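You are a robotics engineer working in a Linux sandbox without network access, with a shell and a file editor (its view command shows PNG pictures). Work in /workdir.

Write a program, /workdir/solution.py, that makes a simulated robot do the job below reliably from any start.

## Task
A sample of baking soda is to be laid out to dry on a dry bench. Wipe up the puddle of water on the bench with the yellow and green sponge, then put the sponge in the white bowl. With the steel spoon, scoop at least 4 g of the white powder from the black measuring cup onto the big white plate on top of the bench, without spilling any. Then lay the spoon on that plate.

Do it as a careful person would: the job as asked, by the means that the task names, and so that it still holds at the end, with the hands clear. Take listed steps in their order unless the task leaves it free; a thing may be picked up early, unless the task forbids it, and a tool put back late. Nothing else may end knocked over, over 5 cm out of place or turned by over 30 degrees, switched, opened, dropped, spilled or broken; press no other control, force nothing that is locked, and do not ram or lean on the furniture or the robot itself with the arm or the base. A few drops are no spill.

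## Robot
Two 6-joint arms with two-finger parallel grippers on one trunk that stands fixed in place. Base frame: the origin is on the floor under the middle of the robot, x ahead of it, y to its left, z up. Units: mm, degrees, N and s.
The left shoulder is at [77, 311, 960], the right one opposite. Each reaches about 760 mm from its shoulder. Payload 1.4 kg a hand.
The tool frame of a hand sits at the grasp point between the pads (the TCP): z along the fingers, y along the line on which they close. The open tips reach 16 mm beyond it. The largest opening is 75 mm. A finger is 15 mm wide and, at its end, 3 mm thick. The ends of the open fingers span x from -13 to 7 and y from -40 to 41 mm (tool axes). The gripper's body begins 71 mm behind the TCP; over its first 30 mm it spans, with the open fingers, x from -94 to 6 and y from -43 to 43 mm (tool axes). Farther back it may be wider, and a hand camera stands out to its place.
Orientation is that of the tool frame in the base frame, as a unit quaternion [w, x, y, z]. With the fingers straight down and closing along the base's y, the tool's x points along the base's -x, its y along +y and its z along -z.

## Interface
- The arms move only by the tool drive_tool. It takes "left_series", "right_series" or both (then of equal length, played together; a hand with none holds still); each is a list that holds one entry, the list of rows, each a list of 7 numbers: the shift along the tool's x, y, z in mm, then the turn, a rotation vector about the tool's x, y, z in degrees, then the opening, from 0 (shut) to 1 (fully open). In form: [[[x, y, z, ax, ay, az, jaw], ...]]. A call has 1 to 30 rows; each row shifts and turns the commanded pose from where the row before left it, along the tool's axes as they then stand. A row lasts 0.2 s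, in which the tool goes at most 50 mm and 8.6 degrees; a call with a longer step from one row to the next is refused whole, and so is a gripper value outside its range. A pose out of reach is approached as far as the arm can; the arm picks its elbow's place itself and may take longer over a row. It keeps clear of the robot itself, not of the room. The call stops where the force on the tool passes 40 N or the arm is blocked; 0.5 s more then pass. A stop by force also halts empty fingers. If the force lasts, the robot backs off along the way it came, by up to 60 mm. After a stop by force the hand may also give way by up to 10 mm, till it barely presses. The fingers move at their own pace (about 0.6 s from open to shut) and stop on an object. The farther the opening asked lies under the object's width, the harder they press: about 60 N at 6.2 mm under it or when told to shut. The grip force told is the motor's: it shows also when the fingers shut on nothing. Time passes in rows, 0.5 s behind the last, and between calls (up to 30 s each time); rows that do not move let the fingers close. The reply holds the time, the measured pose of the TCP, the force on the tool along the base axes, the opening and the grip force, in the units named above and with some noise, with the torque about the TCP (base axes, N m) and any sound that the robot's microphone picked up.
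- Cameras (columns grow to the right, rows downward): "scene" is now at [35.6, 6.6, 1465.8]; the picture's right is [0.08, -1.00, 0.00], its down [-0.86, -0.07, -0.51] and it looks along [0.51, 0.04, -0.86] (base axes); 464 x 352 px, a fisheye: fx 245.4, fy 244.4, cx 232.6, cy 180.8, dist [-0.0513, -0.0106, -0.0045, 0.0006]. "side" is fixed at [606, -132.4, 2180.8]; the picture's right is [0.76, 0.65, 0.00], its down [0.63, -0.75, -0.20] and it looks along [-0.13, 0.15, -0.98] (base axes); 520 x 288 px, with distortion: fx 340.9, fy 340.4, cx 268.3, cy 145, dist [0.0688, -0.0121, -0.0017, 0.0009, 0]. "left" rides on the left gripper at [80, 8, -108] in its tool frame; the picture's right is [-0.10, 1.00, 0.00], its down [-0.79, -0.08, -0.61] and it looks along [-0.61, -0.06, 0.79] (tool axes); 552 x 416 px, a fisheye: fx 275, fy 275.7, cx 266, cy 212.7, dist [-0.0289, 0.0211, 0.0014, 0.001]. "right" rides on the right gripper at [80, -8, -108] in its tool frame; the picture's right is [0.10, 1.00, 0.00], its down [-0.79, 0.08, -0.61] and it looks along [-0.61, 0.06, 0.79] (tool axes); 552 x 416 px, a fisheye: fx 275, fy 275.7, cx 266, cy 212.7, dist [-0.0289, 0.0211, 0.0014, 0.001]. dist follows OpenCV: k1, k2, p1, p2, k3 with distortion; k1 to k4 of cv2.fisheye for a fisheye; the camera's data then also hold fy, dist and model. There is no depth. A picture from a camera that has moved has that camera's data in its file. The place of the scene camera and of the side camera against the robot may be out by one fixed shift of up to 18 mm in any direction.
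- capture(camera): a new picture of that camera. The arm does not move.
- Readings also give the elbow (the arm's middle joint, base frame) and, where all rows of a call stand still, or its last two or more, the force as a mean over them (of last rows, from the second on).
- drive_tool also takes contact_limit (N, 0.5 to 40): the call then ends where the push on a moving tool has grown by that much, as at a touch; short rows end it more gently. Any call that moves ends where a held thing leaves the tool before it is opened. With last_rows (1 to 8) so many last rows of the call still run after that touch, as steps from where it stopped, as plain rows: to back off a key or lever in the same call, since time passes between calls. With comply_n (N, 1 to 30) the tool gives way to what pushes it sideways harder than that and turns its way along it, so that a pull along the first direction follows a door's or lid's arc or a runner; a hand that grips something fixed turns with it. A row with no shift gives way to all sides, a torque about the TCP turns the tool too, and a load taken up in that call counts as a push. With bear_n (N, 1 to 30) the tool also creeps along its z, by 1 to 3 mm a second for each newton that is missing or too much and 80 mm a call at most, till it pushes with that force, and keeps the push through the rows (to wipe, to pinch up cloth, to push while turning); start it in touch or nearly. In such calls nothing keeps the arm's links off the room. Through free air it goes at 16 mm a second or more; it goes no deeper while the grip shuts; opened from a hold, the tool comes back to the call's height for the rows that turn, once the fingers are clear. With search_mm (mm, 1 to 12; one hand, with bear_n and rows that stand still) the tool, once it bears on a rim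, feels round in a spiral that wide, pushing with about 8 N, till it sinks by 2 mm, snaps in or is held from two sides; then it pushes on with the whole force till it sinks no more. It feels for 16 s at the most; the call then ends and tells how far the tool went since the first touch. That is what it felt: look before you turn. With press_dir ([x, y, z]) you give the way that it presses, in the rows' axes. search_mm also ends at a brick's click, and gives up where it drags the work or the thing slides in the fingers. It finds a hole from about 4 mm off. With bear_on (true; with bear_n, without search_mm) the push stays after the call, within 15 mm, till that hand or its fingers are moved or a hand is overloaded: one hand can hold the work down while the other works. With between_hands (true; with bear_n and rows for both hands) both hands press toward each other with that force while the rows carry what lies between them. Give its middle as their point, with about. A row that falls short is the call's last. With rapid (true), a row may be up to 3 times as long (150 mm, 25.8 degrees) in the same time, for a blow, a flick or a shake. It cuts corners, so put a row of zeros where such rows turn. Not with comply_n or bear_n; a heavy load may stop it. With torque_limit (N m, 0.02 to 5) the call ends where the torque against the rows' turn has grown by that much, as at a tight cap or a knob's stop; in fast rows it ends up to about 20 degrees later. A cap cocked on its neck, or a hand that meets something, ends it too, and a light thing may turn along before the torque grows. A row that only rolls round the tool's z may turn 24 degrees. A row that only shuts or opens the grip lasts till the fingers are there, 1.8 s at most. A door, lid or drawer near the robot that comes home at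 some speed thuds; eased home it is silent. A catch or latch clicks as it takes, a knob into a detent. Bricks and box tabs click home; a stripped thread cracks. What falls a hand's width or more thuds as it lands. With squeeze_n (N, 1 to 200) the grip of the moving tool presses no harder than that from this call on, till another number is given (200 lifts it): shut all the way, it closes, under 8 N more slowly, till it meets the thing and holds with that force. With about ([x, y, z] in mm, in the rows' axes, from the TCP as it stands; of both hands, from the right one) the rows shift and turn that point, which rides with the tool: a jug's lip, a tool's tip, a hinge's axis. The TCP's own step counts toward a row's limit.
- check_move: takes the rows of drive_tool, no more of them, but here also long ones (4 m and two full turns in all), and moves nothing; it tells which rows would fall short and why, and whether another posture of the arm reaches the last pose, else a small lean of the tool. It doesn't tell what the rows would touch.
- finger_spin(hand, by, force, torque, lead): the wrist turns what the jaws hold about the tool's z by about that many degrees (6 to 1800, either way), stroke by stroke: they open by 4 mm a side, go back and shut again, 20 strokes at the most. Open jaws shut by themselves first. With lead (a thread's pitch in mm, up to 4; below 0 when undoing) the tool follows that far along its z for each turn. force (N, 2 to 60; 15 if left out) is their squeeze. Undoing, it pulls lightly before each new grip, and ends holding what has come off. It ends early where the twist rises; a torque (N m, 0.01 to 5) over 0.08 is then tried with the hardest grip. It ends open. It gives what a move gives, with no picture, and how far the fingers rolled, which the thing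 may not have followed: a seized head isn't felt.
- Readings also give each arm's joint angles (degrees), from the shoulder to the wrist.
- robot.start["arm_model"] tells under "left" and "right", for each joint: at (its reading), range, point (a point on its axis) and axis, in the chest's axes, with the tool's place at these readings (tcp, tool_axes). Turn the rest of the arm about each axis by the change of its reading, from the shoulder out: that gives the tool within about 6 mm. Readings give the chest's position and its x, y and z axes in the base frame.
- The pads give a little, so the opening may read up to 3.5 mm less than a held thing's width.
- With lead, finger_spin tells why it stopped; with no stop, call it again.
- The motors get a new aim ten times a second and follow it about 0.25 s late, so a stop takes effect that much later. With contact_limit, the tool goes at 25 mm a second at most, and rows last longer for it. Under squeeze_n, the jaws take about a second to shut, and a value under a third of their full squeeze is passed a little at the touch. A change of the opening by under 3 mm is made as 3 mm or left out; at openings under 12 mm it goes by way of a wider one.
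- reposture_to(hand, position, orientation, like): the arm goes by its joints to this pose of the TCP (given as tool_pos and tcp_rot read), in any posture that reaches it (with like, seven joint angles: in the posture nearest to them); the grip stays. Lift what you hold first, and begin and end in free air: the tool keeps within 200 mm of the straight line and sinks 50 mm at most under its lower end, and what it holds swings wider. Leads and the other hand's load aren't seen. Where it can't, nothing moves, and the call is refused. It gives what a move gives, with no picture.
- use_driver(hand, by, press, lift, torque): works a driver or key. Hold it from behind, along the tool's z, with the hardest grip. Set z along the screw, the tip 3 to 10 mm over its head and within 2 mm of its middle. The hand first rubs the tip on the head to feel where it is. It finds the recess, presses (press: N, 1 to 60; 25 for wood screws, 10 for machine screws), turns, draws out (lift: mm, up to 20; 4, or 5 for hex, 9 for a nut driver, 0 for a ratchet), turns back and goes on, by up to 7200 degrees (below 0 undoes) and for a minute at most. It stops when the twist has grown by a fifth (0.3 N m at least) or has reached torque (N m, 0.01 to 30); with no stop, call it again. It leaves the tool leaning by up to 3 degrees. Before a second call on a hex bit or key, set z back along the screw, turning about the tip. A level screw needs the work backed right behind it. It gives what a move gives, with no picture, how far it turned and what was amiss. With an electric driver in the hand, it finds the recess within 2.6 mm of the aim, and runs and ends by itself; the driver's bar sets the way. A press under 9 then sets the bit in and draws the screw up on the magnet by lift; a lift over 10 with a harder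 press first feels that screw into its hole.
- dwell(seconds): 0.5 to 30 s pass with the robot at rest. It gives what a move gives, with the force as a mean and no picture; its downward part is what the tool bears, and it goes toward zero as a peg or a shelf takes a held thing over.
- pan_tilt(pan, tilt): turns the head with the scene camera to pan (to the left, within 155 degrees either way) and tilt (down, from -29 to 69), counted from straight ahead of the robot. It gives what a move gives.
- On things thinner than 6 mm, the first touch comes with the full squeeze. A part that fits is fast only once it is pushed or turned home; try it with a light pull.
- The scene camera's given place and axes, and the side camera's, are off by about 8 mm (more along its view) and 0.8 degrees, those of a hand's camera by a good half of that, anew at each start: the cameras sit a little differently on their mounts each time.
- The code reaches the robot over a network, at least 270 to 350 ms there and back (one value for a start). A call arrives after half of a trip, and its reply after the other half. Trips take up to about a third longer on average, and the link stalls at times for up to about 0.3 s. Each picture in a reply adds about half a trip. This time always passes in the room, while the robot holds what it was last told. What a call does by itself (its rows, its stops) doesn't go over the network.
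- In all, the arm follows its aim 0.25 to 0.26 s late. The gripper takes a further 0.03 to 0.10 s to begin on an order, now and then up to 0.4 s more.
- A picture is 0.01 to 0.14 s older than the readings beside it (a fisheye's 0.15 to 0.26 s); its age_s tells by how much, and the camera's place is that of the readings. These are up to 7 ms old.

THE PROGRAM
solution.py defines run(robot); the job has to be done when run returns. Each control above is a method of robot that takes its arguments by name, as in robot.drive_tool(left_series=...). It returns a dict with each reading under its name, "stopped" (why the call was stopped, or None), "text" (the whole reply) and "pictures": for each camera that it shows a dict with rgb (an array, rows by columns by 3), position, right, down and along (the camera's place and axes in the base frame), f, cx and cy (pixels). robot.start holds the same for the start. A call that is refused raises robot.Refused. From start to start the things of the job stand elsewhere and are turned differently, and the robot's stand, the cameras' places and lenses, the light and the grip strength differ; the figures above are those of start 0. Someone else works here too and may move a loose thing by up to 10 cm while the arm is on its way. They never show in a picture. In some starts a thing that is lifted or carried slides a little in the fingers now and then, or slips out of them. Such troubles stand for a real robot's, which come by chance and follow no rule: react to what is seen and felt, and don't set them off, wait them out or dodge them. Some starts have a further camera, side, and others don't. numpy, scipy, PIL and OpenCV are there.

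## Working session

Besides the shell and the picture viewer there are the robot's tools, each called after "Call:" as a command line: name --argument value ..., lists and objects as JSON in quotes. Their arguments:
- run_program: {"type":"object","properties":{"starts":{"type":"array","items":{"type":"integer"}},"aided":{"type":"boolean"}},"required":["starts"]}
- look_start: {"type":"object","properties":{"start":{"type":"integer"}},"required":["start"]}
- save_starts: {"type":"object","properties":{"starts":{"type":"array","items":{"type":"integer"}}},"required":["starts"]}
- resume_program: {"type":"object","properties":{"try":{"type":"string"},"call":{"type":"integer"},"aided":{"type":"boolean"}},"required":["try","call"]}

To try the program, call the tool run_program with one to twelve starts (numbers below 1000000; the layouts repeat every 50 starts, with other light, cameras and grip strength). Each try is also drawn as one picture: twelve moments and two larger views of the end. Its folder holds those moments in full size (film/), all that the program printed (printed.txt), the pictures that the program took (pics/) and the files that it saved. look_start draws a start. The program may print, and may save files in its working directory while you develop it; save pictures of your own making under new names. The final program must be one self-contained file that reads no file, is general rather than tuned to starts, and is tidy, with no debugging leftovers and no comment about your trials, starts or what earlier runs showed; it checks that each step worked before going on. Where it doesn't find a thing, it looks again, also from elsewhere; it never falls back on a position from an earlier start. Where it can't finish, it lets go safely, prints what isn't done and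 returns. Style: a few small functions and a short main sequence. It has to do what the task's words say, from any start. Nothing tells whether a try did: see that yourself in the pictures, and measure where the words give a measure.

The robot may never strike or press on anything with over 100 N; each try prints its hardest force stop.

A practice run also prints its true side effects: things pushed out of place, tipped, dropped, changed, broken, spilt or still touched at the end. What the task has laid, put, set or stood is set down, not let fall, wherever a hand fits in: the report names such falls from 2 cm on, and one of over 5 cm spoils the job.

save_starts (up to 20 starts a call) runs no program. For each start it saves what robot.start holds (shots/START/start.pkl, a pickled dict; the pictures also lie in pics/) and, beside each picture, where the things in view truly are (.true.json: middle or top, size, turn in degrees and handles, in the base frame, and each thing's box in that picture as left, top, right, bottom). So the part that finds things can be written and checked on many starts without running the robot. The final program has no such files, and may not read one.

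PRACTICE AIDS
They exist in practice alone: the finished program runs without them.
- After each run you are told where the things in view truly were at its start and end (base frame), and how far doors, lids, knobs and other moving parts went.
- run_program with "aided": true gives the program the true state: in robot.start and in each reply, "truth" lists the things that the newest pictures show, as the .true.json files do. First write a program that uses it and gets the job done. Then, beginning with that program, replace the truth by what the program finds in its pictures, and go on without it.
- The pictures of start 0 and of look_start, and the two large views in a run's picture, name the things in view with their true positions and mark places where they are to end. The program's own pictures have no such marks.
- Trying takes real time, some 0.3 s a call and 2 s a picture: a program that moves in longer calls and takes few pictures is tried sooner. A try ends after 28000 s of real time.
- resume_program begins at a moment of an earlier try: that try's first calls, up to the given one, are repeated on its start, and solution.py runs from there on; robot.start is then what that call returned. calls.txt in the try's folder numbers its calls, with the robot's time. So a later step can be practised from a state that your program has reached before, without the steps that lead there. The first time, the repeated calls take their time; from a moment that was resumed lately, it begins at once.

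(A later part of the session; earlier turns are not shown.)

View /workdir/out/a.png

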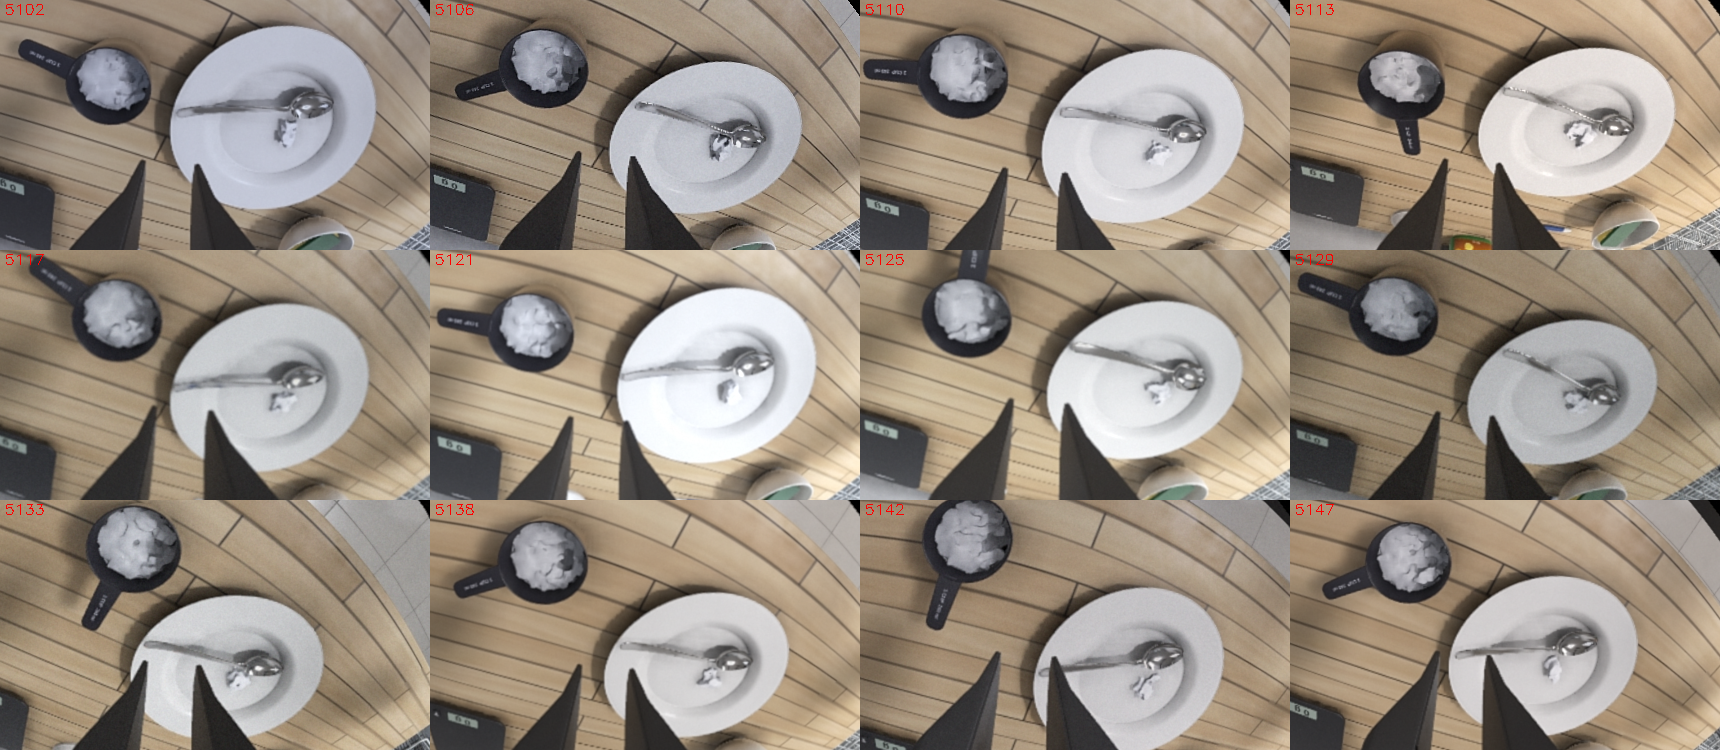

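View /workdir/out/b.png

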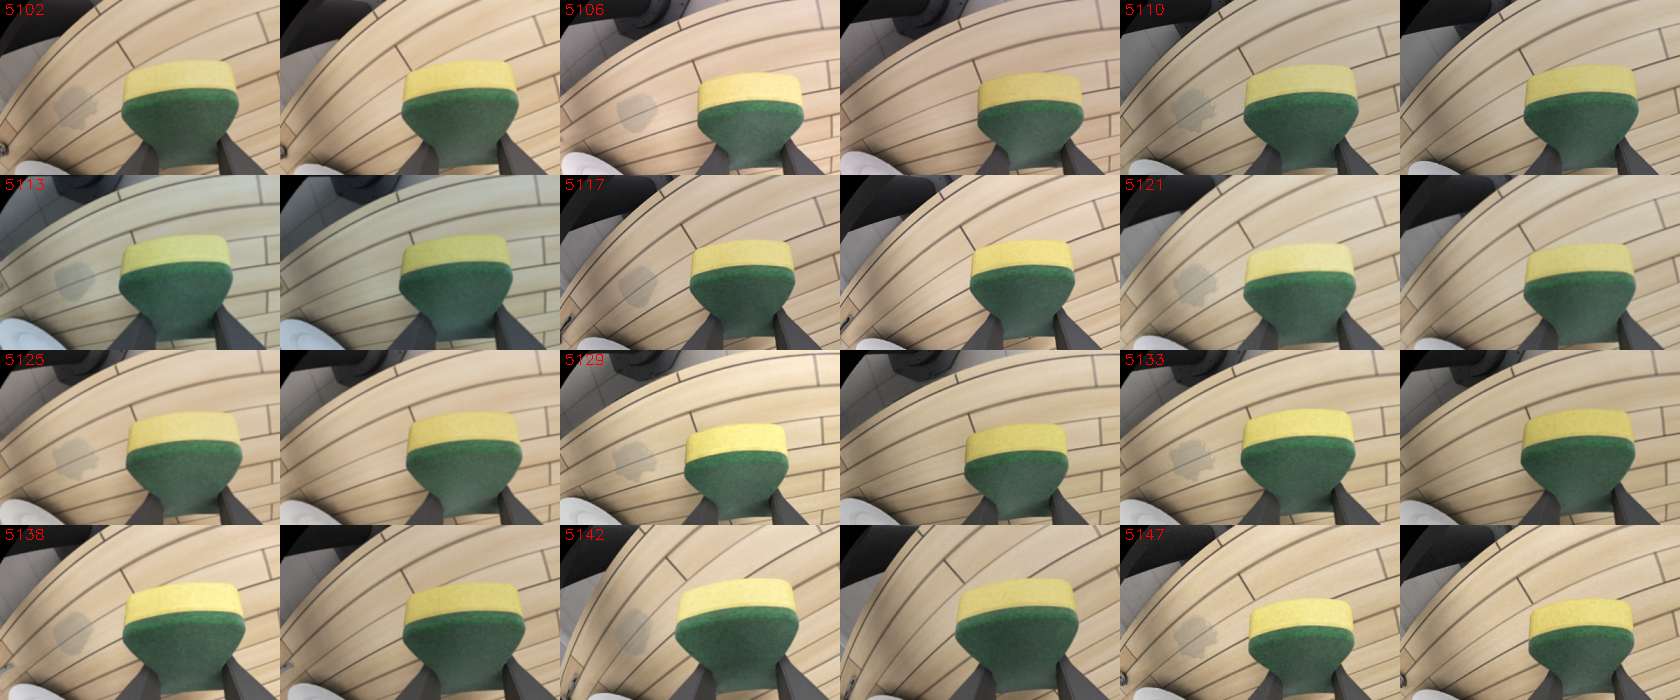

